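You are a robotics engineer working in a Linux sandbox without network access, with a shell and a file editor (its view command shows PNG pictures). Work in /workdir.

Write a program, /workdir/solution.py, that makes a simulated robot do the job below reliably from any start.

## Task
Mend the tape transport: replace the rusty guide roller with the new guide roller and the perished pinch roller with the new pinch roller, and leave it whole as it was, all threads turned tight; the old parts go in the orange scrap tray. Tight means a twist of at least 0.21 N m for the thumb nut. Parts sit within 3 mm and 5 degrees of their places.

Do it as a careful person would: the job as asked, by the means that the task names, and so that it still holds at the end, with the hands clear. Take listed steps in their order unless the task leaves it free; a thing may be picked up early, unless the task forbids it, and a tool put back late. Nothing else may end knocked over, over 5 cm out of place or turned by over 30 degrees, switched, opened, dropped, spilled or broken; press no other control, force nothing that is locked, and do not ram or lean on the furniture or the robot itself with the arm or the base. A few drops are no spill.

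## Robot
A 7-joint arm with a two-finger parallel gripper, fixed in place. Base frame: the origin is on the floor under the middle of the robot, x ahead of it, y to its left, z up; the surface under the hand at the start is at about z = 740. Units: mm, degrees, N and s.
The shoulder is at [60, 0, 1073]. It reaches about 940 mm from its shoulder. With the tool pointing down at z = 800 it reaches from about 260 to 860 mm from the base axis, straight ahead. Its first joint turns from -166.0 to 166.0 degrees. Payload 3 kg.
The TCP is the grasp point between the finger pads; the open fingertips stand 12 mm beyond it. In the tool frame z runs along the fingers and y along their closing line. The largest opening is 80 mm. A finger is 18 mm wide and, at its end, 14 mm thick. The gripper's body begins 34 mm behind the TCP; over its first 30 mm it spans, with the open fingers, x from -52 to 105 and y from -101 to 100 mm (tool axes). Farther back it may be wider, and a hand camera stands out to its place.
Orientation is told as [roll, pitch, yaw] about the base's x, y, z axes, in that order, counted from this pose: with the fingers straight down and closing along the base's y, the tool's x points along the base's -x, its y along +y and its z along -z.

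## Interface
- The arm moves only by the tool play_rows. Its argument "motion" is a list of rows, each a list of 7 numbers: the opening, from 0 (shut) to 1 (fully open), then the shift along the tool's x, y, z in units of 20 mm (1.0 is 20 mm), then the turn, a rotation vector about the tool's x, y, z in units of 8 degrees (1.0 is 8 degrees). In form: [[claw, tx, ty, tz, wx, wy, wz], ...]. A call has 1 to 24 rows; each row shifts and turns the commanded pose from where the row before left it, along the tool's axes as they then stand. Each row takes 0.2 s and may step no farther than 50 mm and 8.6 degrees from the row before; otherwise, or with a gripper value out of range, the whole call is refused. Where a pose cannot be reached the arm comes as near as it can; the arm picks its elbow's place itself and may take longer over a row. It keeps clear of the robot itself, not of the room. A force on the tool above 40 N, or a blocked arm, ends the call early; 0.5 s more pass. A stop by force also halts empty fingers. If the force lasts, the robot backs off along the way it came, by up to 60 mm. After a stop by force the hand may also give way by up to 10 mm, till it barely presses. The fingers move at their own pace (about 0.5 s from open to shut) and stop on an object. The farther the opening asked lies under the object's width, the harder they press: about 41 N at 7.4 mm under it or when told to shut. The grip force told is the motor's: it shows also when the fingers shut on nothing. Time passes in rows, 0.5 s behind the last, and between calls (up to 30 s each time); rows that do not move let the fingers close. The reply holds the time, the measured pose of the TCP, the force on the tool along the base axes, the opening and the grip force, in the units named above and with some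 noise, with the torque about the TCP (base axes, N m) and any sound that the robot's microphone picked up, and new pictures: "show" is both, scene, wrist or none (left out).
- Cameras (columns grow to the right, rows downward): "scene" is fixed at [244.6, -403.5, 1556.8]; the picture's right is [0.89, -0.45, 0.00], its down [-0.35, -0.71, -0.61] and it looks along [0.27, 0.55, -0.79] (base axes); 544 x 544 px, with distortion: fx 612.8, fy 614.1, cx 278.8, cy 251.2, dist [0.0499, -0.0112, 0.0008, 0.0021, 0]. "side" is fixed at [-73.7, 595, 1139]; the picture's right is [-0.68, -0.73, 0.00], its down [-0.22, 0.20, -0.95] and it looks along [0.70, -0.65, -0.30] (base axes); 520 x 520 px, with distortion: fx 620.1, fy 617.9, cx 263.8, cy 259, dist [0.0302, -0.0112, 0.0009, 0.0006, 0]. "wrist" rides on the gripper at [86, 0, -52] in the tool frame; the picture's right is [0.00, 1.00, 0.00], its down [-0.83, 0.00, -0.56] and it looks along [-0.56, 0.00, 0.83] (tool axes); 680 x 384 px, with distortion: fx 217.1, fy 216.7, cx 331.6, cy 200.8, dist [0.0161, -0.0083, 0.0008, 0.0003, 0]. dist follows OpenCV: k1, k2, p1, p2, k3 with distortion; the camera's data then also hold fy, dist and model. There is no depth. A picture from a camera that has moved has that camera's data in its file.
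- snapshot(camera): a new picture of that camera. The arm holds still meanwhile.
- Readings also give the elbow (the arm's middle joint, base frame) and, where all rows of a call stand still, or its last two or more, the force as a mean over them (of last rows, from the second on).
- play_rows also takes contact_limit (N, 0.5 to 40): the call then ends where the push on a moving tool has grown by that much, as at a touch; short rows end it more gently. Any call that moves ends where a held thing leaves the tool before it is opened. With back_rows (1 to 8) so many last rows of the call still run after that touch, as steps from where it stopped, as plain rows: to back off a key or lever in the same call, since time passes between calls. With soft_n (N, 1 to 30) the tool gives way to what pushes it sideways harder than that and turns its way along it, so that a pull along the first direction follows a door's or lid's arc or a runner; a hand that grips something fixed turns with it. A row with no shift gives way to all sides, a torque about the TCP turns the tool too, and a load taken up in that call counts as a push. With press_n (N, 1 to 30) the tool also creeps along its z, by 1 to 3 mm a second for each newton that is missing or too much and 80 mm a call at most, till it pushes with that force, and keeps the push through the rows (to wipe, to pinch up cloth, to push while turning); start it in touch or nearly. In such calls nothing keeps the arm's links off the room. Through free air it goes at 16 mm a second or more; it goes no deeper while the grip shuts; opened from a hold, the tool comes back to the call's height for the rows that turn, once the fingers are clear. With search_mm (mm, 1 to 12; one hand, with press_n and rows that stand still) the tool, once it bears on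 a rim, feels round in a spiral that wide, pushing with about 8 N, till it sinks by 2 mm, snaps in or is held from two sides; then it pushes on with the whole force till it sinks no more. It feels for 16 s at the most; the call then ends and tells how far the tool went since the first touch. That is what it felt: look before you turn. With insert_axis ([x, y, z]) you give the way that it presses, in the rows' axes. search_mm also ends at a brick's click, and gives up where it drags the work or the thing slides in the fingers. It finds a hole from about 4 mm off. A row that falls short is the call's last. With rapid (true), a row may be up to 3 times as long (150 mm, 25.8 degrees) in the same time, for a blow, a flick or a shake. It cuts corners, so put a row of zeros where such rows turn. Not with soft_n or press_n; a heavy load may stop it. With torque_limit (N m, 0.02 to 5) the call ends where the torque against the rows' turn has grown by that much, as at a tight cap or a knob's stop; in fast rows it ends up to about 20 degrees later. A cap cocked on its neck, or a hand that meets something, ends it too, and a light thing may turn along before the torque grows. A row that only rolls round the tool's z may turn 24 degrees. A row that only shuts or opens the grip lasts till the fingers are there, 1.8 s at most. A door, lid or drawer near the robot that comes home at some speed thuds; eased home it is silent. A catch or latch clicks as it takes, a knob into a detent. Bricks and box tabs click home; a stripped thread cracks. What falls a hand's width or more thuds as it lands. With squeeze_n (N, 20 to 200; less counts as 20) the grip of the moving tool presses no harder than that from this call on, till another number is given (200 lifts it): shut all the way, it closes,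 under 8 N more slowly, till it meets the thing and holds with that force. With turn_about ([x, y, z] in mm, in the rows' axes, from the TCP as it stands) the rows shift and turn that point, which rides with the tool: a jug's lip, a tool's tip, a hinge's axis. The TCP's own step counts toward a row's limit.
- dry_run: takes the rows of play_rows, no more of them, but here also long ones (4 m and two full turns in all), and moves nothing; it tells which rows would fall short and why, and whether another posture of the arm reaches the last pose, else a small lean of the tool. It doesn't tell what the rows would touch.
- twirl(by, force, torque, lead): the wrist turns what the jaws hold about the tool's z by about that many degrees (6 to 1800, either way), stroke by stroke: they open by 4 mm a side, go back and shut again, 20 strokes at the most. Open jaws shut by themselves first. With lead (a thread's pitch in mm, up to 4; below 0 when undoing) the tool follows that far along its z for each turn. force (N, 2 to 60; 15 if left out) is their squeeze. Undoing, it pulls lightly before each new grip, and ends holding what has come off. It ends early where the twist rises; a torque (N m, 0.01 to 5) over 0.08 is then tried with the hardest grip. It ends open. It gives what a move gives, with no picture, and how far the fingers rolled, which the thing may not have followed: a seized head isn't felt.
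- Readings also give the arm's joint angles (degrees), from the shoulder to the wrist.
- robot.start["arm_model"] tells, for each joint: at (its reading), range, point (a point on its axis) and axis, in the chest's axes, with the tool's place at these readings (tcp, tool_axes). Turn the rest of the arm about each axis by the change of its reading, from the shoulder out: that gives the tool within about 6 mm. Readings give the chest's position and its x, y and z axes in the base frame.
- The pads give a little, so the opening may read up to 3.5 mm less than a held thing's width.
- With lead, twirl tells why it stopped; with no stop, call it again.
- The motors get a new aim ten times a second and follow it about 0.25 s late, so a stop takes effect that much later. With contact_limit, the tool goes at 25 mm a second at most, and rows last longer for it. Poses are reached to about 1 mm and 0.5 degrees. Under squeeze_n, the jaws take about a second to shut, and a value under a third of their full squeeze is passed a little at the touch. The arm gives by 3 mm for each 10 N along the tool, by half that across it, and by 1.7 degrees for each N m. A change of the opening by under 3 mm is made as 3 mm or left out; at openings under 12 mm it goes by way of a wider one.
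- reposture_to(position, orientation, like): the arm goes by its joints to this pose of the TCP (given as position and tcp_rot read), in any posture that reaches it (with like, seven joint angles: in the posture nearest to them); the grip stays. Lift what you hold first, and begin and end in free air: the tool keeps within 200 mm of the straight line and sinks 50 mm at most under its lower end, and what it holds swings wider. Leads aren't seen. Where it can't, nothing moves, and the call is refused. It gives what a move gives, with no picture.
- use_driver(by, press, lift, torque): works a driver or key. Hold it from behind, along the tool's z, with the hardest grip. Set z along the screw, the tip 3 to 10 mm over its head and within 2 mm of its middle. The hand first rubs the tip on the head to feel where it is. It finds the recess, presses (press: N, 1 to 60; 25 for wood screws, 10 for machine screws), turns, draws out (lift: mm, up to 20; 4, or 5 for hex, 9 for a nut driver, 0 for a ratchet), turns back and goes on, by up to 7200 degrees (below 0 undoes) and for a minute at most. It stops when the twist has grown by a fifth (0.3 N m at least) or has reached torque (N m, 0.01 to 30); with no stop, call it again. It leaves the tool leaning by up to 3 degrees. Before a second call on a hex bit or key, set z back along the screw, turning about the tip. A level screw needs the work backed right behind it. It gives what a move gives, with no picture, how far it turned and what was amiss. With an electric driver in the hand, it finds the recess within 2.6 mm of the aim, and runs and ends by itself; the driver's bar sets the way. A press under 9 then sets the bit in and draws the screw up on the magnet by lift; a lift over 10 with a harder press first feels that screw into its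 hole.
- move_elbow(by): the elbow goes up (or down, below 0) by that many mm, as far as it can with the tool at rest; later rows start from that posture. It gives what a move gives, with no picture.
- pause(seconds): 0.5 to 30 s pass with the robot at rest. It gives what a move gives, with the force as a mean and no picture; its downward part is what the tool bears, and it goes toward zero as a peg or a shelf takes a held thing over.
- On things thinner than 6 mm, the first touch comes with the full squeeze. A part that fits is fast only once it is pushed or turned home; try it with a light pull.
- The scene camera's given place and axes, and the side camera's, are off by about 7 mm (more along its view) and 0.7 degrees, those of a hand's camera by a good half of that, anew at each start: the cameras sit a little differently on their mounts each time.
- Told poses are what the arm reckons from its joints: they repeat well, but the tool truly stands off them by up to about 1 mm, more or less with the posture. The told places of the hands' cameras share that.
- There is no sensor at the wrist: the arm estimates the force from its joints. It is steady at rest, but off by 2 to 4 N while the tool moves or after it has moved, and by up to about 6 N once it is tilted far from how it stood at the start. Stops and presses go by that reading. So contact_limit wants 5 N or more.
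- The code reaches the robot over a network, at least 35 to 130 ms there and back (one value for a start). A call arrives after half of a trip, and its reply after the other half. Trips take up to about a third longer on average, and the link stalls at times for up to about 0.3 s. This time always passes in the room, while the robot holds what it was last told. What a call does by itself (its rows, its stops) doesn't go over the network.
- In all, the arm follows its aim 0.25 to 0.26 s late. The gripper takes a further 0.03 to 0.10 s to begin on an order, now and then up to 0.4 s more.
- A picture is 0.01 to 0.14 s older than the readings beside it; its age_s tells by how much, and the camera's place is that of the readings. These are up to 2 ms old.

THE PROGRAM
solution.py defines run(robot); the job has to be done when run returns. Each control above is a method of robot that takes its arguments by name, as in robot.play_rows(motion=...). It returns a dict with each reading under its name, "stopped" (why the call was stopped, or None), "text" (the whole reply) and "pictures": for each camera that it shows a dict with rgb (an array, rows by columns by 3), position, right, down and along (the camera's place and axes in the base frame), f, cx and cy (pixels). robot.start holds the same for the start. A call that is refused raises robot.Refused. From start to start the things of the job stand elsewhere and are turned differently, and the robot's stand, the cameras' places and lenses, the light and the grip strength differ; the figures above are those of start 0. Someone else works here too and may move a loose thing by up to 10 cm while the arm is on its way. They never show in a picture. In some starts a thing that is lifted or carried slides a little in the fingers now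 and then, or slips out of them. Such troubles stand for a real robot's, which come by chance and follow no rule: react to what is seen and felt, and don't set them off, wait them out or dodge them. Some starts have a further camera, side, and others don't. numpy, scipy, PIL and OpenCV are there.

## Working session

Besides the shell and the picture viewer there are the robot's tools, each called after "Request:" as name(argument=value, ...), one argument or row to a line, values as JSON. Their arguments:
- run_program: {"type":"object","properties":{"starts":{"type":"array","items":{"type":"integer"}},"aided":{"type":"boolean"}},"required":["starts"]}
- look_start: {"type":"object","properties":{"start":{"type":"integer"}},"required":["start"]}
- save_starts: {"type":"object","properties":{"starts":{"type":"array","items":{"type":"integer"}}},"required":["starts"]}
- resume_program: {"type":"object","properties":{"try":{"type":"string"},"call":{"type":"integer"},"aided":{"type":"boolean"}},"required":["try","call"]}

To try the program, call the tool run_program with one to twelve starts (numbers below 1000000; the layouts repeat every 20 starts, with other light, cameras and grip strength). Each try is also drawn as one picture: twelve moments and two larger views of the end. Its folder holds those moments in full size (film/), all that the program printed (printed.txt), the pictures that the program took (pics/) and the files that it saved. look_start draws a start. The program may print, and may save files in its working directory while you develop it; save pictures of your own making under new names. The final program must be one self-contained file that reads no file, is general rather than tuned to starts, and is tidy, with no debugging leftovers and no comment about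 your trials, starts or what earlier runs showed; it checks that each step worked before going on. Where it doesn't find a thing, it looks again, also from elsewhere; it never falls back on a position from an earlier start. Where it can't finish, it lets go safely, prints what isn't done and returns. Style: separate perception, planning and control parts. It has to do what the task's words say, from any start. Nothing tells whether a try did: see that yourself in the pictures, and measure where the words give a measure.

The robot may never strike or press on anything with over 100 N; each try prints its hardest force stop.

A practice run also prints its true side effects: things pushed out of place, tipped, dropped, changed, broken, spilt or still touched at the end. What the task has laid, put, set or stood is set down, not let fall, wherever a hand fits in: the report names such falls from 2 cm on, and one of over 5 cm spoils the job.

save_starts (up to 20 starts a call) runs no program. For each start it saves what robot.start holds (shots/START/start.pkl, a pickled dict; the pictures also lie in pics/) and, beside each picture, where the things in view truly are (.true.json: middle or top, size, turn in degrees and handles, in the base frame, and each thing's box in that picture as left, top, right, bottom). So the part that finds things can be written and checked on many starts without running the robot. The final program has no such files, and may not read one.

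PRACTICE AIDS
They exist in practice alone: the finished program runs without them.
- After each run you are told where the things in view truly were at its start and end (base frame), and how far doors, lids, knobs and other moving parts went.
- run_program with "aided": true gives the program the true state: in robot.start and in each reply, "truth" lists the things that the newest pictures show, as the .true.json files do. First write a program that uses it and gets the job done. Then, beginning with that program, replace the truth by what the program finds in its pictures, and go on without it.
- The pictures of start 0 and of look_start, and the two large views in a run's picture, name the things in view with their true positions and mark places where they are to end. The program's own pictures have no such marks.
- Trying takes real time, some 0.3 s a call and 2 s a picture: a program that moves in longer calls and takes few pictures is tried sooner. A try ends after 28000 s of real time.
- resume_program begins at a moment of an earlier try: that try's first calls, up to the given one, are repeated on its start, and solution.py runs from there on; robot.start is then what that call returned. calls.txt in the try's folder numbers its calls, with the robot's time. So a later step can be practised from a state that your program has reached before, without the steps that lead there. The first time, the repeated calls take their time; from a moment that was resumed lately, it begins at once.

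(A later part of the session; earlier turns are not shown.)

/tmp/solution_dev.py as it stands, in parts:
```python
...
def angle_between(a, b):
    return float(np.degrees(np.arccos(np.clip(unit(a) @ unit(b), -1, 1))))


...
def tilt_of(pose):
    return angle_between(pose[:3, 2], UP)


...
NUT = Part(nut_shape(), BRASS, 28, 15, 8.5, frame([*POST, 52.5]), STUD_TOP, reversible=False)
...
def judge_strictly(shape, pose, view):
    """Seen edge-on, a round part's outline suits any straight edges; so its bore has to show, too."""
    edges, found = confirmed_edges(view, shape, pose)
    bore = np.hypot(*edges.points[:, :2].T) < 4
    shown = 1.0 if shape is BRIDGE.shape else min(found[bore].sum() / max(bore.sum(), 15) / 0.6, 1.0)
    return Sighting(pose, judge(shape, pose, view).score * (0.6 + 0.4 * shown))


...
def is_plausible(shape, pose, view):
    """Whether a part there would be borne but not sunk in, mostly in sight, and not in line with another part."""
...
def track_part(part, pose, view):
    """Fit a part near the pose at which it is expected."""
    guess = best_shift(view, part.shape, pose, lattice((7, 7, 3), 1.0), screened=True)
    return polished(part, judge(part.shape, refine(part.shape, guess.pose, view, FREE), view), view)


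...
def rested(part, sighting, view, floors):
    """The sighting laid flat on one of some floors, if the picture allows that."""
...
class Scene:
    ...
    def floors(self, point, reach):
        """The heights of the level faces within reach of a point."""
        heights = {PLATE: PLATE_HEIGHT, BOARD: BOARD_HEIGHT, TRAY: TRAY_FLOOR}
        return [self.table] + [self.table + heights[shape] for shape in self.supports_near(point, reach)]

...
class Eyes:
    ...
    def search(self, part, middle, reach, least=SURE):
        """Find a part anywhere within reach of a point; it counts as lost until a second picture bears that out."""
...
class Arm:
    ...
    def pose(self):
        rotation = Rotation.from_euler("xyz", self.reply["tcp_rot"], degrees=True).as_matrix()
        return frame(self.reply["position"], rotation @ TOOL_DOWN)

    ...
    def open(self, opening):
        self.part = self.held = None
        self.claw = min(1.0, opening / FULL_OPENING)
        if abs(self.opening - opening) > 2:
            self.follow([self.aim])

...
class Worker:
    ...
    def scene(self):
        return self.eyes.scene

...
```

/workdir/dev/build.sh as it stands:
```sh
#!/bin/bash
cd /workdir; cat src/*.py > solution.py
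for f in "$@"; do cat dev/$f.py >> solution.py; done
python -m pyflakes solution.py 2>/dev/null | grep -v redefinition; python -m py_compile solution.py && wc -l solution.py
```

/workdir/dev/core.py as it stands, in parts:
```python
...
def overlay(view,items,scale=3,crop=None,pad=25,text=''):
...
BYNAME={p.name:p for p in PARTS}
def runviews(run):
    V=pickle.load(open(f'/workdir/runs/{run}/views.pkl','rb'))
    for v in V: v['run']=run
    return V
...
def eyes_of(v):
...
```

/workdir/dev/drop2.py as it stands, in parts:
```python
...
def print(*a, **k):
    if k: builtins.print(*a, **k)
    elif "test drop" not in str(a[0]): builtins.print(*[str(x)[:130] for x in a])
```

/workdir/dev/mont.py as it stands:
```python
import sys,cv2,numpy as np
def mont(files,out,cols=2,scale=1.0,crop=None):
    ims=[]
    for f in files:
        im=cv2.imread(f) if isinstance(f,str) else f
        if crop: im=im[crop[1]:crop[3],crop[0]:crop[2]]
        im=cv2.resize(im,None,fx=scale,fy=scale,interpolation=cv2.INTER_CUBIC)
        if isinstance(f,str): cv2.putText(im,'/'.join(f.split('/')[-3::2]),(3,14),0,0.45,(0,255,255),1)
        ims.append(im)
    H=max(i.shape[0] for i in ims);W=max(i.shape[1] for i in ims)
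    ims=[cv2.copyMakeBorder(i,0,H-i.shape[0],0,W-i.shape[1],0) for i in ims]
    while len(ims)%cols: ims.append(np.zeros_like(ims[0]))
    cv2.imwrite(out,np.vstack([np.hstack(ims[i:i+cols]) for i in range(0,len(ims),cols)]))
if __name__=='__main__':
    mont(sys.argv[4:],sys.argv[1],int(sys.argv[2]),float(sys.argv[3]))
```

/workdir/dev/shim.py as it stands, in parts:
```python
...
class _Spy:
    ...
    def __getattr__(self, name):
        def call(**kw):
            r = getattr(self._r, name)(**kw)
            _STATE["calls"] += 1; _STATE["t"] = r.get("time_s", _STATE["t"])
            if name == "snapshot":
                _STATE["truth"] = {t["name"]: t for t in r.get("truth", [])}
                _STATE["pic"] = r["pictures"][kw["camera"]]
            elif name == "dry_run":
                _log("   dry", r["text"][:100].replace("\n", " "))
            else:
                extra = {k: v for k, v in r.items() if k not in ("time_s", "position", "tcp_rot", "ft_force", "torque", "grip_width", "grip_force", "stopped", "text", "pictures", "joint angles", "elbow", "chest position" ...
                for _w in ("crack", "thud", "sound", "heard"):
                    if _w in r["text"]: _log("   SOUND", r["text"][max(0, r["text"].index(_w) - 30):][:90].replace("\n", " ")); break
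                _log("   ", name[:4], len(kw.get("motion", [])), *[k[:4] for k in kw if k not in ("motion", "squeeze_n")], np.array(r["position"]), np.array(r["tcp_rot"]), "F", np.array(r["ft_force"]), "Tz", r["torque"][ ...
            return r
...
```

```bash
cd /workdir; for r in runs/018_start3 runs/024_start123 runs/029_start22 runs/029_start29 runs/029_start31 runs/030_start31; do echo $r; grep -n "at its end" $r/log.txt | cut -c1-250 | head -3; done
```

```text
runs/018_start3
327:[209   391s cpu  76]     play 1 [351.  -48.9 813.4] [  0.    0.1 -19.8] F [-1.6 -1.1  2.2] Tz 0.11 w 80.0  {'out of reach, approached as far as the arm can': 'row 1 (row 1: joint 4 at its end (1 is at the shoulder); short by 4.0 mm and 0.0 degree
runs/024_start123
328:[211   394s cpu  99]     play 1 [350.6 -51.6 816.2] [ -0.2   0.2 -20.2] F [-1.4  0.   1.7] Tz 0.17 w 80.0  {'out of reach, approached as far as the arm can': 'row 1 (row 1: joint 4 at its end (1 is at the shoulder); short by 4.0 mm and 0.0 degree
runs/029_start22
95:[ 79   182s cpu  45]    dry would fall short: row 7 (row 7: joint 5 at its end (1 is at the shoulder); short by 48.0 mm and 1.0 
runs/029_start29
94:[ 78   162s cpu  32]    dry would fall short: row 6, 7, 8 (row 6: joint 5 at its end (1 is at the shoulder); short by 1.0 mm and
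runs/029_start31
495:[317   625s cpu 219]    dry would fall short: row 8, 9, 10 (row 8: joint 4, 5 at its end (1 is at the shoulder); short by 5.0 mm
496:[318   625s cpu 219]    dry would fall short: row 8, 9, 10 (row 8: joint 5 at its end (1 is at the shoulder); short by 10.0 mm a
497:[319   625s cpu 219]    dry would fall short: row 7, 8, 9, 10 (row 7: joint 5 at its end (1 is at the shoulder); short by 3.0 mm
runs/030_start31
188:[145   267s cpu  50]    dry would fall short: row 3, 4, 5 (row 3: joint 4, 6 at its end (1 is at the shoulder); short by 9.0 mm 
189:[146   267s cpu  50]    dry would fall short: row 3, 4, 5 (row 3: joint 4, 6 at its end (1 is at the shoulder); short by 9.0 mm 
190:[147   267s cpu  50]    dry would fall short: row 3, 4, 5 (row 3: joint 4, 6 at its end (1 is at the shoulder); short by 7.0 mm 
```

```bash
cd /workdir; python - <<'E'
s=open('dev/shim.py').read()
s=s.replace('''"w", r["grip_width"], "STOP "''','''"w", r["grip_width"], "J", np.rint(r["joint angles"]).astype(int), "STOP "''')
open('dev/shim.py','w').write(s)
E
dev/build.sh shim; cat dev/summ.sh
```

```text
2151 solution.py
#!/bin/bash
# summ.sh RUNPREFIX : rejected sightings, low scores, rises, tighten results
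for d in /workdir/runs/$1_start*; do f=$d/log.txt
echo "$(basename $d): cal $(grep -h ' cal ' $f | awk '{for(i=1;i<=NF;i++) if($i=="cal") printf "%s ", $(i+1)}') rej $(grep -c REJECTED $f) rise $(grep -h ' rise' $f | sed -E 's/.*rise//; s/[a-z ]//g' | uniq | tr '\n' ' ') tight $(grep -h tightened $f | sed -E 's/.*tightened//' | tr '\n' ',') $(grep -h SOUND $f | sed 's/.*SOUND//' | head -2)"
done
```

Request:
run_program(
  starts=[43,51,57,46],
  aided=true,
)

```text
start 43: the program ran to its end; ended at 547 s after 326 calls; force stops 0; side effects: none; picture: runs/032_start43/film.png
truly, at the start (base frame, mm): guide roller middle [485.0, 214.0, 761.0], turned -90.0 degrees; pinch roller middle [469.0, 108.0, 759.0], turned -150.0 degrees; roller bridge middle [451.0, -50.0, 803.0], turned -90.0 degrees; thumb nut middle [451.0, -50.0, 814.0], turned -90.0 degrees; rusty guide roller middle [451.0, -4.0, 786.0], turned -90.0 degrees; perished pinch roller middle [451.0, -96.0, 786.0], turned -90.0 degrees; orange scrap tray top [471.0, -276.0, 744.0], turned -98.0 degrees; scrap tray middle [471.0, -276.0, 755.0], turned -98.0 degrees; tape transport plate middle [485.0, -50.0, 777.0], turned -90.0 degrees; tape transport leaflet middle [765.0, -50.0, 873.0], turned -90.0 degrees; red patch lead middle [629.0, -485.0, 743.0]
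truly, at the end (base frame, mm): guide roller middle [450.0, -4.0, 786.0], turned -89.0 degrees; pinch roller middle [450.0, -96.0, 786.0], turned -136.0 degrees; roller bridge middle [450.0, -50.0, 803.0], turned -90.0 degrees; thumb nut middle [450.0, -50.0, 814.0], turned 30.0 degrees; rusty guide roller middle [476.0, -246.0, 756.0], turned -101.0 degrees; perished pinch roller middle [469.0, -293.0, 756.0], turned 70.0 degrees; orange scrap tray top [471.0, -276.0, 744.0], turned -98.0 degrees; scrap tray middle [471.0, -276.0, 755.0], turned -98.0 degrees; tape transport plate middle [484.0, -50.0, 777.0], turned -90.0 degrees; red patch lead middle [629.0, -485.0, 743.0]; blue patch lead middle [629.0, -555.0, 743.0]; red patch plug middle [744.0, -465.0, 747.0], turned -90.0 degrees; tape transport leaflet middle [765.0, -50.0, 873.0], turned -90.0 degrees; red patch plug middle [744.0, -505.0, 747.0], turned -90.0 degrees; blue patch plug middle [744.0, -535.0, 747.0], turned -90.0 degrees; blue patch plug middle [744.0, -575.0, 747.0], turned -90.0 degrees
The tape transport is mended.
calls 326 time 547.0 cpu 89

start 51: the program ran to its end; ended at 662 s after 390 calls; force stops 0; side effects: none; picture: runs/032_start51/film.png
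truly, at the start (base frame, mm): guide roller middle [472.0, 334.0, 761.0], turned -86.0 degrees; pinch roller middle [529.0, 303.0, 761.0], turned -89.0 degrees; roller bridge middle [501.0, 100.0, 803.0], turned -90.0 degrees; thumb nut middle [501.0, 100.0, 814.0], turned -90.0 degrees; rusty guide roller middle [501.0, 146.0, 786.0], turned -90.0 degrees; perished pinch roller middle [501.0, 54.0, 786.0], turned -90.0 degrees; orange scrap tray top [542.0, -159.0, 744.0], turned -100.0 degrees; scrap tray middle [542.0, -159.0, 755.0], turned -100.0 degrees; tape transport plate middle [535.0, 100.0, 777.0], turned -90.0 degrees
truly, at the end (base frame, mm): guide roller middle [499.0, 145.0, 786.0], turned -107.0 degrees; pinch roller middle [500.0, 53.0, 786.0], turned -119.0 degrees; roller bridge middle [499.0, 99.0, 803.0], turned -90.0 degrees; thumb nut middle [500.0, 99.0, 814.0], turned 108.0 degrees; rusty guide roller middle [548.0, -130.0, 756.0], turned -90.0 degrees; perished pinch roller middle [540.0, -171.0, 756.0], turned -110.0 degrees; orange scrap tray top [542.0, -159.0, 744.0], turned -100.0 degrees; scrap tray middle [542.0, -159.0, 755.0], turned -100.0 degrees; red patch lead middle [679.0, -335.0, 743.0]; tape transport plate middle [534.0, 99.0, 777.0], turned -90.0 degrees; blue patch lead middle [679.0, -405.0, 743.0]; red patch plug middle [794.0, -315.0, 747.0], turned -90.0 degrees; red patch plug middle [794.0, -355.0, 747.0], turned -90.0 degrees; blue patch plug middle [794.0, -385.0, 747.0], turned -90.0 degrees; tape transport leaflet middle [815.0, 100.0, 873.0], turned -90.0 degrees; blue patch plug middle [794.0, -425.0, 747.0], turned -90.0 degrees
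Trying again: the fingers missed the roller bridge.
Trying again: the roller bridge isn't where it was.
The tape transport is mended.
calls 390 time 661.6 cpu 118

start 57: the program ran to its end; ended at 529 s after 313 calls; force stops 0; side effects: none; picture: runs/032_start57/film.png
truly, at the start (base frame, mm): guide roller middle [177.0, 564.0, 761.0], turned -148.0 degrees; pinch roller middle [224.0, 525.0, 761.0], turned 73.0 degrees; roller bridge middle [354.0, 425.0, 803.0], turned -45.0 degrees; thumb nut middle [354.0, 425.0, 814.0], turned -45.0 degrees; rusty guide roller middle [322.0, 458.0, 786.0], turned -45.0 degrees; perished pinch roller middle [387.0, 393.0, 786.0], turned -45.0 degrees; orange scrap tray top [548.0, 269.0, 744.0], turned -43.0 degrees; roller board middle [212.0, 589.0, 750.0], turned -45.0 degrees
truly, at the end (base frame, mm): guide roller middle [322.0, 457.0, 786.0], turned -148.0 degrees; pinch roller middle [387.0, 392.0, 786.0], turned 113.0 degrees; roller bridge middle [354.0, 424.0, 803.0], turned -45.0 degrees; thumb nut middle [354.0, 424.0, 814.0], turned 140.0 degrees; rusty guide roller middle [570.0, 248.0, 756.0], turned -40.0 degrees; perished pinch roller middle [530.0, 286.0, 756.0], turned -27.0 degrees; orange scrap tray top [548.0, 269.0, 744.0], turned -43.0 degrees; scrap tray middle [548.0, 269.0, 755.0], turned -43.0 degrees; tape transport plate middle [378.0, 448.0, 777.0], turned -45.0 degrees; red patch lead middle [787.0, 243.0, 743.0]; tape transport leaflet middle [576.0, 647.0, 873.0], turned -45.0 degrees; red patch plug middle [855.0, 339.0, 747.0], turned -45.0 degrees; blue patch lead middle [837.0, 194.0, 743.0]; red patch plug middle [883.0, 311.0, 747.0], turned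 -45.0 degrees; blue patch plug middle [904.0, 290.0, 747.0], turned -45.0 degrees
The tape transport is mended.
calls 313 time 528.6 cpu 71

start 46: the program ran to its end; ended at 548 s after 317 calls; force stops 0; side effects: none; picture: runs/032_start46/film.png
truly, at the start (base frame, mm): guide roller middle [152.0, 662.0, 761.0], turned 39.0 degrees; pinch roller middle [220.0, 608.0, 761.0], turned 64.0 degrees; roller bridge middle [354.0, 496.0, 803.0], turned -45.0 degrees; thumb nut middle [354.0, 496.0, 814.0], turned -45.0 degrees; rusty guide roller middle [322.0, 528.0, 786.0], turned -45.0 degrees; perished pinch roller middle [387.0, 463.0, 786.0], turned -45.0 degrees; orange scrap tray top [575.0, 310.0, 744.0], turned -64.0 degrees; scrap tray middle [575.0, 310.0, 755.0], turned -64.0 degrees; red patch lead middle [787.0, 314.0, 743.0]
truly, at the end (base frame, mm): guide roller middle [321.0, 527.0, 786.0], turned 37.0 degrees; pinch roller middle [387.0, 462.0, 786.0], turned 34.0 degrees; roller bridge middle [354.0, 495.0, 803.0], turned -45.0 degrees; thumb nut middle [354.0, 495.0, 814.0], turned 145.0 degrees; rusty guide roller middle [559.0, 342.0, 756.0], turned -72.0 degrees; perished pinch roller middle [581.0, 298.0, 756.0], turned -49.0 degrees; orange scrap tray top [575.0, 310.0, 744.0], turned -64.0 degrees; scrap tray middle [575.0, 310.0, 755.0], turned -64.0 degrees; red patch lead middle [787.0, 314.0, 743.0]; pole board middle [666.0, 324.0, 653.0], turned -45.0 degrees; blue patch lead middle [837.0, 265.0, 743.0]; tape transport plate middle [378.0, 519.0, 777.0], turned -45.0 degrees; red patch plug middle [855.0, 410.0, 747.0], turned -45.0 degrees; red patch plug middle [883.0, 381.0, 747.0],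 turned -45.0 degrees; blue patch plug middle [904.0, 360.0, 747.0], turned -45.0 degrees; order board middle [712.0, 286.0, 579.0], turned -45.0 degrees
The tape transport is mended.
calls 317 time 548.0 cpu 81
```

```bash
cd /workdir; python - <<'E'
import re,glob,numpy as np
for f in sorted(glob.glob('runs/032_*/log.txt')):
    J=[];P=[]
    for l in open(f):
        m=re.search(r'J \[([^\]]*)\]',l)
        if m:
            J.append([int(x) for x in m.group(1).split()]); P.append([float(x) for x in re.search(r'\[([-\d. ]*)\] \[',l[22:]).group(1).split()])
    J=np.array(J);P=np.array(P)
    print(f,J.min(0),J.max(0))
    for k in range(0,len(J),len(J)//14): print('   ',k,P[k].round(),round(np.degrees(np.arctan2(P[k,1],P[k,0]))),J[k])
E
n=$(grep -n "RECOVER" runs/032_start51/log.txt | head -1 | cut -d: -f1); sed -n "$((n-22)),$((n+40))p" runs/032_start51/log.txt | cut -c1-200
```

```text
runs/032_start43/log.txt [ -37  -26  -50  134  -24   -6 -166] [ 48  30  23 174  63  44  91]
    0 [488. -52. 966.] -6 [ 31 -14 -39 148 -12  44   8]
    19 [452. -50. 824.] -6 [ -23    7   14  157   -6   16 -157]
    38 [451. -50. 828.] -6 [ -24    6   15  157   -6   17 -157]
    57 [451. -50. 829.] -6 [  4   6 -10 157   3  17  76]
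    76 [451. -49. 872.] -6 [-10  -2   3 157   1  25 -98]
    95 [451.  -2. 854.] 0 [ -13    0   12  158   -1   21 -100]
    114 [485. 196. 827.] 22 [   1   16   22  143  -16   23 -103]
    133 [451. -97. 851.] -12 [ -30    3   16  156   -3   22 -152]
    152 [471. 108. 823.] 13 [ 18  10  -3 151   1  18  29]
    171 [352.  71. 790.] 11 [ 14   6  -1 172  -3   2  91]
    190 [350. -49. 761.] -8 [ -9  16  10 168  42  -4 -21]
    209 [451. -50. 827.] -6 [ 46  10 -48 156  25  19  62]
    228 [450. -50. 824.] -6 [  -3    7   -4  157    1   16 -161]
    247 [451. -50. 823.] -6 [  6   7 -12 157   6  16 -92]
    266 [ 477. -246.  822.] -27 [  2  20 -30 140  24  25 -47]
runs/032_start46/log.txt [ -12   11    9   94  -65   18 -135] [ 51  57  59 143  -6  52  93]
    0 [375. 523. 963.] 54 [ 40  18  20 112  -8  51  10]
    19 [353. 496. 824.] 55 [ 47  28  12 121 -11  32  92]
    38 [353. 496. 828.] 55 [   7   44   53  118  -51   45 -123]
    57 [354. 496. 831.] 55 [ 45  27  14 121 -11  33  92]
    76 [353. 495. 813.] 55 [ 18  38  40 119 -40  38 -49]
    95 [320. 528. 800.] 59 [ 24  41  39 115 -43  39 -48]
    114 [150. 662. 802.] 77 [ 45  54  43  96 -46  50 -62]
    133 [385. 463. 798.] 50 [ 11  40  43 120 -46  38 -84]
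    152 [218. 607. 769.] 70 [  32   56   47  104  -56   47 -112]
    171 [240. 424. 757.] 60 [ 27  32  32 138 -52  21 -31]
    190 [353. 496. 849.] 55 [   6   40   55  119  -48   46 -124]
    209 [353. 495. 826.] 54 [ 49  27  10 122  -9  32  91]
    228 [353. 495. 823.] 54 [ 49  28  10 122  -8  31  91]
    247 [353. 495. 822.] 55 [ 20  35  38 120 -36  37 -44]
runs/032_start51/log.txt [ -80  -18    9  119  -82    7 -159] [ 12  48  69 167  24  64  94]
    0 [533. 103. 967.] 11 [  1  -2  11 138   1  44   1]
    22 [501.  99. 823.] 11 [-12  15  22 146 -16  21  92]
    44 [500. 100. 827.] 11 [ -58   32   63  142  -56   35 -120]
    66 [499. 100. 828.] 11 [-14  14  24 146 -15  22  92]
    88 [370. 129. 788.] 19 [-31  15  40 161 -54  12 -29]
    110 [ 547. -129.  764.] -13 [-53  35  33 131 -46  25 -72]
    132 [500. 144. 838.] 16 [-45  25  58 142 -44  32 -91]
    154 [529. 303. 827.] 30 [ -21   41   54  122  -51   43 -101]
    176 [371. 130. 753.] 19 [-14  22  22 156 -70   9 -15]
    198 [418. 181. 762.] 23 [ -6  30  36 139 -61  50 -11]
    220 [385. 309. 757.] 39 [ -4  34  38 139 -60  24  -4]
    242 [401.  10. 790.] 1 [-46  14  35 161 -49  11 -23]
    264 [499.  99. 826.] 11 [ -56   30   61  142  -53   34 -121]
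    286 [499.  98. 823.] 11 [ -52   28   57  143  -49   31 -124]
    308 [500. 100. 823.] 11 [-26  17  34 146 -25  22 -16]
runs/032_start57/log.txt [ -22   -4   -1  114  -68   11 -145] [ 56  42  58 155   4  47  92]
    0 [370. 451. 962.] 51 [ 47   8   9 126  -2  46   6]
    18 [355. 425. 824.] 50 [  -2   36   54  130  -50   38 -121]
    36 [354. 425. 827.] 50 [  -2   35   54  130  -49   38 -122]
    54 [354. 425. 830.] 50 [  -3   35   55  130  -50   38 -122]
    72 [347. 291. 786.] 40 [ -15   28   48  148  -60   24 -122]
    90 [240. 353. 808.] 56 [ 10  16  44 154 -39  18 -44]
    108 [569. 249. 821.] 24 [-12  34  37 121 -35  36 -85]
    126 [386. 393. 851.] 46 [  1  24  47 134 -32  34 -77]
    144 [224. 526. 825.] 67 [ 36  30  35 126 -31  33 -16]
    162 [386. 393. 851.] 46 [  3  23  44 134 -30  33 -78]
    180 [346. 291. 816.] 40 [  4  13  36 153 -25  17 -46]
    198 [354. 425. 826.] 50 [   2   32   50  131  -44   35 -125]
    216 [354. 425. 824.] 50 [   3   32   49  131  -44   35 -124]
    234 [355. 424. 823.] 50 [ 12  28  40 132 -34  31 -83]
    252 [354. 425. 822.] 50 [ 28  23  25 133 -22  27 -12]
[202   376s cpu  77]   rise new pinch roller 0.5
[202   376s cpu  77]   rise new pinch roller 0.5
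[203   377s cpu  77]     play 1 [500.9  51.7 791.7] [ -0.2  -0.1 140. ] F [0.2 1.  1.1] Tz 0.04 w 49.8 J [-49  29  47 143 -53  26 -96]  
[204   379s cpu  77]     play 9 cont [500.1  51.5 835.4] [ -0.2   0.  140. ] F [ 0.8  0.7 -0.6] Tz 0.1 w 49.8 J [ -58   22   58  146  -42   29 -104]  
[204   379s cpu  77] == inspect new pinch roller
[205   380s cpu  77]     play 1 [500.2  51.6 835.3] [ -0.2   0.  140. ] F [ 0.7  0.8 -0.6] Tz 0.11 w 79.8 J [ -58   22   58  146  -42   29 -104]  
[206   382s cpu  77]     play 3 [500.3  52.2 851.6] [  0.4   0.2 140. ] F [ 2.6 -0.7 -0.3] Tz 0.1 w 79.8 J [ -62   20   64  146  -38   30 -106]  
[207   382s cpu  77]   look 36
[207   382s cpu  77]   see plate 0.78 [534.4  99.  761.9] tilt 0 yaw -89.8 err [  0.4  -1.  -15.1] true tilt 0 yaw -90.0 
[207   382s cpu  77]   see new pinch roller 0.86 [500.7  53.5 785.9] tilt 0 yaw -89.8 err [ 0.7  0.5 -0.1] true tilt 0 yaw -119.0 
[207   382s cpu  77] == carry_out put the bridge back
[207   382s cpu  77] == pick_up roller bridge
[207   382s cpu  77] == aim_at roller bridge
[208   385s cpu  77]     play 10 [371.6 129.5 812.8] [ 0.1  0.3 90.3] F [ 1.  -1.4 -0.7] Tz 0.21 w 79.8 J [-40   8  55 165 -31  12 -46]  
[209   385s cpu  77]   look 37
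[209   385s cpu  78]   see roller bridge 0.85 [371.4 130.  744. ] tilt 0 yaw -89.5 err [ 0.4  0.  -0. ] true tilt 0 yaw -89.0 
[210   387s cpu  78]     play 1 [371.7 129.5 812.8] [ 0.1  0.2 90.4] F [ 1.  -1.6 -0.7] Tz 0.22 w 27.8 J [-40   8  55 165 -31  13 -46]  
[211   388s cpu  78]     play 4 [371.6 129.  785.4] [ 0.1  0.2 90.4] F [1.1 0.3 1.6] Tz -0.08 w 27.8 J [-25  15  34 161 -52  11 -30]  
[212   389s cpu  78]     play 1 [371.1 130.1 785.6] [ 0.1  0.2 90.4] F [ 0.8 -0.8  1.5] Tz -0.05 w 27.8 J [-25  15  35 161 -52  11 -30]  
[213   391s cpu  78]     play 8 cont [371.2 130.  756.4] [ 0.1  0.2 90.4] F [ 2.1 -0.7  0.8] Tz 0.24 w 27.8 J [-15  22  23 157 -68   9 -17]  
[214   392s cpu  78]     play 3 cont [371.3 129.9 753.3] [ 0.1  0.2 90.4] F [ 1.8 -0.1  1.8] Tz 0.2 w 27.8 J [-14  22  22 156 -70   9 -15]  
[215   394s cpu  78]     play 1 [371.3 129.8 753.4] [ 0.1  0.2 90.4] F [ 1.7 -0.1  2. ] Tz 0.18 w 0.0 J [-14  22  22 156 -70   9 -15]  
[215   394s cpu  78] == RECOVER the fingers missed the roller bridge
[216   395s cpu  78]     play 1 [371.3 129.8 753.4] [ 0.1  0.2 90.4] F [ 2.  -0.1  1.8] Tz 0.2 w 25.0 J [-14  22  22 156 -70   9 -15]  
[217   397s cpu  78]     play 7 cont [371.7 129.8 785.5] [ 0.1  0.2 90.4] F [ 2.1 -0.7  0.6] Tz -0.13 w 25.0 J [-24  15  34 161 -52  11 -30]  
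[217   397s cpu  78] == pick_up roller bridge
[217   397s cpu  78] == aim_at roller bridge
[218   398s cpu  78]     play 1 [371.9 129.9 785.5] [ 0.1  0.2 90.4] F [ 2.1 -0.6  0.4] Tz -0.13 w 79.8 J [-24  15  34 161 -52  11 -30]  
[219   399s cpu  78]     play 4 [371.3 130.  813.4] [ 0.1  0.2 90.4] F [-0.4 -0.4  1.3] Tz -0.05 w 79.8 J [-40   7  55 165 -28  12 -48]  
[220   399s cpu  78]   look 38
[220   399s cpu  78]   see roller bridge 0.00 [373.8 127.8 741.7] tilt 15 yaw -90.3 err [-46.2  11.8  -2.3] true tilt 0 yaw -86.0 REJECTED
[220   399s cpu  78] == inspect roller bridge
[221   401s cpu  78]     play 3 [371.5 130.1 809. ] [ 0.1  0.2 90.4] F [-0.7 -0.1  0.8] Tz 0.24 w 79.8 J [-36   8  50 165 -33  12 -44]  
[222   401s cpu  78]   look 39
[222   401s cpu  78]   see roller bridge 0.00 [372.1 128.4 746.2] tilt 15 yaw -89.2 err [-47.9  12.4   2.2] true tilt 0 yaw -86.0 REJECTED
[223   405s cpu  78]     play 14 [371.7 130.3 808.9] [ 0.  -0.1  0.3] F [ 0.8  0.  -0.5] Tz 0.23 w 79.8 J [-16   6  33 166 -18  10  35]  
[224   405s cpu  78]   look 40
[224   405s cpu  79]   see roller bridge 0.01 [366.2 130.8 740. ] tilt 15 yaw -88.9 err [-53.8  14.8  -4. ] true tilt 0 yaw -86.0 REJECTED
[224   405s cpu  79] == RECOVER the roller bridge isn't where it was
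[224   405s cpu  79] == look_for roller bridge
[225   407s cpu  79]     play 7 [371.1 130.7 890.3] [ 0.  -0.2 19.3] F [ 0.8 -0.9 -1. ] Tz -0.05 w 79.8 J [-11 -18  40 167  24  30 -13]  
[226   407s cpu  79]   look 41
[226   407s cpu  81]   see roller bridge 0.61 [421.8 115.8 742.8] tilt 0 yaw 94.2 err [ 1.8 -0.2 -1.2] true tilt 0 yaw -86.0 
[226   407s cpu  81] == inspect roller bridge
[227   412s cpu  81]     play 7 [422.  115.6 807.9] [-0.1 -0.1 15.2] F [ 1.3 -0.5  0.7] Tz 0.23 w 79.8 J [-22  11  34 158 -27  14  22]  
[228   412s cpu  81]   look 42
[228   412s cpu  81]   see plate 0.77 [535.   99.1 762.2] tilt 0 yaw -89.9 err [  1.   -0.9 -14.8] true tilt 0 yaw -90.0 
[228   412s cpu  82]   see roller bridge 0.84 [421.5 116.3 744. ] tilt 0 yaw 94.1 err [ 1.5  0.3 -0. ] true tilt 0 yaw -86.0 
[228   412s cpu  82] == pick_up roller bridge
[228   412s cpu  82] == aim_at roller bridge
[228   412s cpu  84] == inspect roller bridge
[229   416s cpu  84]     play 3 [421.3 116.6 809. ] [-0.1 -0.1 15.2] F [ 1.5 -0.2 -0.5] Tz 0.11 w 79.8 J [-22  11  34 158 -26  14  22]  
[230   416s cpu  84]   look 43
[230   416s cpu  85]   see plate 0.77 [535.   99.2 762.3] tilt 0 yaw -89.9 err [  1.   -0.8 -14.7] true tilt 0 yaw -90.0 
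[230   416s cpu  85]   see roller bridge 0.84 [421.6 116.3 744. ] tilt 0 yaw 94.1 err [ 1.6  0.3 -0. ] true tilt 0 yaw -86.0 
[230   416s cpu  87] == DRAG roller bridge
[231   437s cpu 103]     play 1 [421.3 116.5 809. ] [-0.1 -0.1 15.2] F [ 1.4 -0.1 -0.5] Tz 0.11 w 0.0 J [-22  11  34 158 -26  14  22]  
[232   439s cpu 103]     play 4 [416.1 116.2 786.4] [-0.1 -0.1  0.1] F [-0.2 -0.7  0.9] Tz 0.1 w 0.0 J [-12  15  22 157 -33  10  42]  
[233   441s cpu 103]     play 6 cont [415.8 116.1 763.4] [-0.1  0.   0.2] F [-0.4  0.3  1.4] Tz 0.22 w 0.0 J [ -5  20  14 155 -41   7  48]  
[234   442s cpu 103]     play 8 cont [416.  115.7 760.5] [-0.1  0.   0.2] F [-0.8  0.2  0.7] Tz 0.32 w 0.0 J [ -4  20  13 155 -42   7  49] STOP stopped in row 5: the force on the tool changed by as mu
[235   445s cpu 103]     play 9 cont [414.8 139.8 760.4] [-0.1 -0.1  0.2] F [ 1.1 -4.1  6. ] Tz 0.14 w 0.0 J [ -1  21  14 154 -40   8  52]  
[236   446s cpu 103]     play 6 cont [414.3 140.1 785.7] [-0.1  0.   0.1] F [ 0.2 -0.7 -0.7] Tz -0.06 w 0.0 J [ -8  16  22 156 -33  11  46]  
[236   446s cpu 103] == inspect roller bridge
```

```bash
cd /workdir; cat dev/core.py; sed -n 1,60p dev/fp.py
```

```text
import glob,os
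_src=''.join(open(f).read() for f in sorted(glob.glob('/workdir/src/*.py')))
open('/tmp/solution_dev.py','w').write(_src)
exec(compile(_src,'/tmp/solution_dev.py','exec'))
import pickle,json,sys,time
sys.path.insert(0,'/workdir/dev')
from mont import mont
np.set_printoptions(precision=2,suppress=True,linewidth=200)
def overlay(view,items,scale=3,crop=None,pad=25,text=''):
    im=cv2.resize(np.clip(view.image,0,255).astype(np.uint8)[:,:,::-1],None,fx=scale,fy=scale,interpolation=cv2.INTER_CUBIC)
    allp=[]
    for shape,pose in items:
        e,at,n=view.visible_edges(shape,pose)
        allp.append(at)
        for p,c in zip(at,e.cue):
            cv2.circle(im,tuple(np.round(((p+.5)*scale-.5)*16).astype(int)),12,[(255,0,0),(255,255,0),(0,255,0),(255,0,255),(0,0,255)][c],-1,cv2.LINE_AA,4)
    if crop=='auto':
        a=np.concatenate(allp)
        if len(a)==0: return im[:50,:50]
        crop=(*np.maximum(a.min(0)-pad,0).astype(int),*(a.max(0)+pad).astype(int))
    if crop: im=im[int(crop[1]*scale):int(crop[3]*scale),int(crop[0]*scale):int(crop[2]*scale)].copy()
    if text: cv2.putText(im,text,(2,12),0,0.42,(0,255,255),1)
    return im
STARTS6=(0,1,2,3,4,5,7,9,10,12,16,18)
def load6(s): return pickle.load(open(f'/workdir/runs/006_start{s}/log.pkl','rb'))
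def truth_of(l): return {t['name']:t for t in l['truth']}
SHAPES={s.name:s for s in (PLATE,TRAY,BOARD,LEAFLET,*[p.shape for p in PARTS])}
BYNAME={p.name:p for p in PARTS}
def runviews(run):
    V=pickle.load(open(f'/workdir/runs/{run}/views.pkl','rb'))
    for v in V: v['run']=run
    return V
class FakeArm: pass
def eyes_of(v):
    if 'png' in v: rgb=cv2.imdecode(v['png'],1)
    else:
        f=[f for f in sorted(glob.glob(f"/workdir/runs/{v['run']}/pics/*_wrist.json")) if np.allclose(json.load(open(f))['position'],v['pic']['position'],atol=.06)][0]
        rgb=cv2.imread(f[:-4]+'png')[:,:,::-1].copy()
    pic=dict(v['pic'],rgb=rgb)
    a=FakeArm(); a.opening=v['opening']; a.part=BYNAME.get(v['part']); a.held=v['held']
    e=Eyes(None,a); e.correction=v['correction']; e.newest=View(pic,v['correction'])
    e.scene=Scene(v['poses']['plate']); e.scene.poses={SHAPES[n]:p for n,p in v['poses'].items()}
    return e
"""collect true and false sightings from logs: (run, view index, part, pose)"""
from core import *
from multiprocessing import Pool
import re
cv2.setNumThreads(1)
N={"new guide roller": "guide roller", "new pinch roller": "pinch roller"}
def collect(run):
    V=runviews(run); out=[]
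    for k,v in enumerate(V[:-1]):
        if v['correction'] is None: continue
        for p in PARTS:
            a,b=v['poses'].get(p.name),V[k+1]['poses'].get(p.name)
            t=v['truth'].get(N.get(p.name,p.name))
            if b is None or (a is not None and np.allclose(a,b)) or v['part']==p.name or V[k+1]['part']==p.name: continue
            e=eyes_of(v); view=e.view
            if not view.shows(b[:3,3]) or flat_distance(b[:3,3],view.tool[:3,3])>200: continue
            e.scene.poses[p.shape]=b
            if e.scene.is_on_pin(p): continue
            view=e.view
            s=judge(p.shape,b,view).score
            if s<0.3: continue
            err=np.linalg.norm(b[:3,3]-t['centre']) if t else 999
            if err<5 or err>25: out.append((run,k,p.name,b,err<5,s))
    return out
if __name__=='__main__':
    runs=[d.split('/')[-2] for d in sorted(glob.glob('/workdir/runs/02[2479]_*/views.pkl'))]
    with Pool(2) as p: R=sum(p.map(collect,runs),[])
    pickle.dump(R,open('/tmp/fp.pkl','wb'))
    for p in PARTS:
        for tr in (True,False):
            s=[r[5] for r in R if r[2]==p.name and r[4]==tr]
            if s: print(p.name,tr,len(s),np.percentile(s,[0,10,50,90,100]))
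    ims=[]
    F=[r for r in R if not r[4] and r[5]>0.47]
    for run,k,name,b,tr,s in F[::max(1,len(F)//24)][:24]:
        e=eyes_of(runviews(run)[k]); c=e.view.project(b[:3,3]); r=int(32*e.view.scale_at(b[:3,3]))
        im=overlay(e.view,[(SHAPES[name],b)],3); im=cv2.copyMakeBorder(im,600,600,600,600,0)
        x,y=(c*3).astype(int)+600; im=cv2.resize(im[y-3*r:y+3*r,x-3*r:x+3*r],(200,200)); cv2.putText(im,f"{name[:9]} {s:.2f}",(2,12),0,0.45,(0,255,255),1); ims.append(im)
    ims+=[0*ims[0]]*(24-len(ims))
    cv2.imwrite('/tmp/a.png',np.vstack([np.hstack(ims[i:i+6]) for i in range(0,24,6)]))
```

```bash
cd /workdir/dev; cat > agree.py <<'E'
from core import *
from multiprocessing import Pool
import re
cv2.setNumThreads(1)
N={"new guide roller": "guide roller", "new pinch roller": "pinch roller"}
def collect(run):
    V=runviews(run); L=open(f'/workdir/runs/{run}/log.txt').read().split('\n'); out=[]
    for i,l in enumerate(L):
        m=re.search(r'== inspect (.*)',l)
        if not m: continue
        name=m.group(1); looks=[]
        for l2 in L[i+1:]:
            if '==' in l2: break
            m2=re.search(r'  look (\d+)',l2)
            if m2: looks.append(int(m2.group(1)))
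        if len(looks)<2: continue
        p=BYNAME[name]; S=[]
        for k in looks[:2]:
            e=eyes_of(V[k]); view=e.view
            if p.shape not in e.scene.poses: break
            s=track_part(p,e.scene.poses[p.shape],view); s=rested(p,s,view,e.scene.floors(s.pose[:3,3],15))
            S.append((s,judge_strictly(p.shape,s.pose,view).score,view))
        if len(S)<2: continue
        t=V[looks[0]]['truth'].get(N.get(name,name)); err=np.linalg.norm(S[1][0].pose[:3,3]-t['centre']) if t else 999
        a,b=S[0][0].pose,S[1][0].pose
        ang=angle_between(a[:3,2],b[:3,2]); ang=min(ang,180-ang)
        out.append((run,looks[0],name,err,S[0][0].score,S[1][0].score,S[0][1],S[1][1],np.linalg.norm(a[:3,3]-b[:3,3]),ang))
    return out
if __name__=='__main__':
    runs=[d.split('/')[-2] for d in sorted(glob.glob('/workdir/runs/02[2479]_*/views.pkl')+glob.glob('/workdir/runs/03[01]_*/views.pkl'))]
    with Pool(2) as p: R=sum(p.map(collect,runs),[])
    R=[r for r in R if min(r[4],r[5])>0.25]
    for r in sorted(R,key=lambda r:(r[3]>10,-min(r[4],r[5]))): print(r[0],r[1],r[2][:9],'err %.0f  s %.2f %.2f strict %.2f %.2f  dp %.1f ang %.0f'%r[3:])
E
OMP_NUM_THREADS=1 timeout 550 python agree.py | head -70
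```

```text
031_start32 18 roller br err 1  s 0.74 0.73 strict 0.74 0.73  dp 0.3 ang 0
027_start21 50 roller br err 1  s 0.62 0.92 strict 0.62 0.92  dp 0.8 ang 0
029_start31 58 new pinch err 2  s 0.68 0.59 strict 0.68 0.52  dp 1.0 ang 0
029_start22 64 roller br err 1  s 0.69 0.58 strict 0.69 0.58  dp 0.7 ang 0
027_start34 51 roller br err 2  s 0.57 0.77 strict 0.57 0.77  dp 0.7 ang 0
031_start27 24 rusty gui err 1  s 0.57 0.55 strict 0.34 0.53  dp 1.5 ang 1
029_start31 75 roller br err 1  s 0.53 0.72 strict 0.53 0.72  dp 0.4 ang 0
031_start27 37 new guide err 2  s 0.53 0.53 strict 0.32 0.32  dp 7.8 ang 6
031_start27 50 new guide err 1  s 0.59 0.51 strict 0.36 0.31  dp 2.2 ang 2
031_start27 47 new guide err 1  s 0.60 0.50 strict 0.36 0.30  dp 2.4 ang 2
027_start28 42 new pinch err 1  s 0.44 0.86 strict 0.44 0.86  dp 0.3 ang 0
029_start25 68 perished  err 1  s 0.38 0.51 strict 0.38 0.31  dp 1.2 ang 0
029_start31 32 new guide err 0  s 0.48 0.36 strict 0.48 0.36  dp 0.5 ang 0
029_start31 88 thumb nut err 4  s 0.34 0.54 strict 0.27 0.34  dp 5.1 ang 2
031_start27 70 new guide err 4  s 0.30 0.39 strict 0.26 0.33  dp 3.5 ang 18
029_start31 122 thumb nut err 1045  s 0.60 0.61 strict 0.36 0.37  dp 1.5 ang 3
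029_start31 120 thumb nut err 1037  s 0.50 0.51 strict 0.30 0.31  dp 11.1 ang 8
031_start27 40 new guide err 24  s 0.43 0.42 strict 0.26 0.25  dp 14.6 ang 11
031_start27 58 new guide err 171  s 0.39 0.63 strict 0.24 0.38  dp 23.8 ang 27
029_start29 83 new guide err 959  s 0.38 0.39 strict 0.23 0.23  dp 19.5 ang 25
031_start27 44 new guide err 99  s 0.39 0.33 strict 0.39 0.33  dp 14.8 ang 20
029_start31 27 new guide err 126  s 0.33 0.33 strict 0.20 0.31  dp 15.0 ang 30
031_start23 45 new guide err 326  s 0.32 0.35 strict 0.19 0.31  dp 12.0 ang 31
029_start29 31 new guide err 795  s 0.30 0.45 strict 0.18 0.27  dp 22.3 ang 9
029_start29 54 new guide err 834  s 0.27 0.35 strict 0.24 0.21  dp 9.3 ang 16
029_start29 49 new guide err 787  s 0.26 0.39 strict 0.20 0.23  dp 15.2 ang 4
031_start23 48 new guide err 481  s 0.37 0.26 strict 0.22 0.15  dp 7.9 ang 5
```

```bash
cd /workdir/dev; python - <<'E'
from core import *
V=runviews('029_start31'); ims=[]
for k in (122,123):
    e=eyes_of(V[k]); p=NUT; view=e.view
    s=track_part(p,e.scene.poses[p.shape],view); print(s.pose[:3,3],tilt_of(s.pose),is_plausible(p.shape,s.pose,view))
    ims.append(cv2.resize(overlay(view,[(p.shape,s.pose)],3,'auto',50),(380,380)))
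cv2.imwrite('/tmp/a.png',np.hstack(ims))
E
```

```text
[479.07 299.99 754.42] 127.61057500441608 False
[480.02 300.15 753.27] 124.73895688959087 False
```

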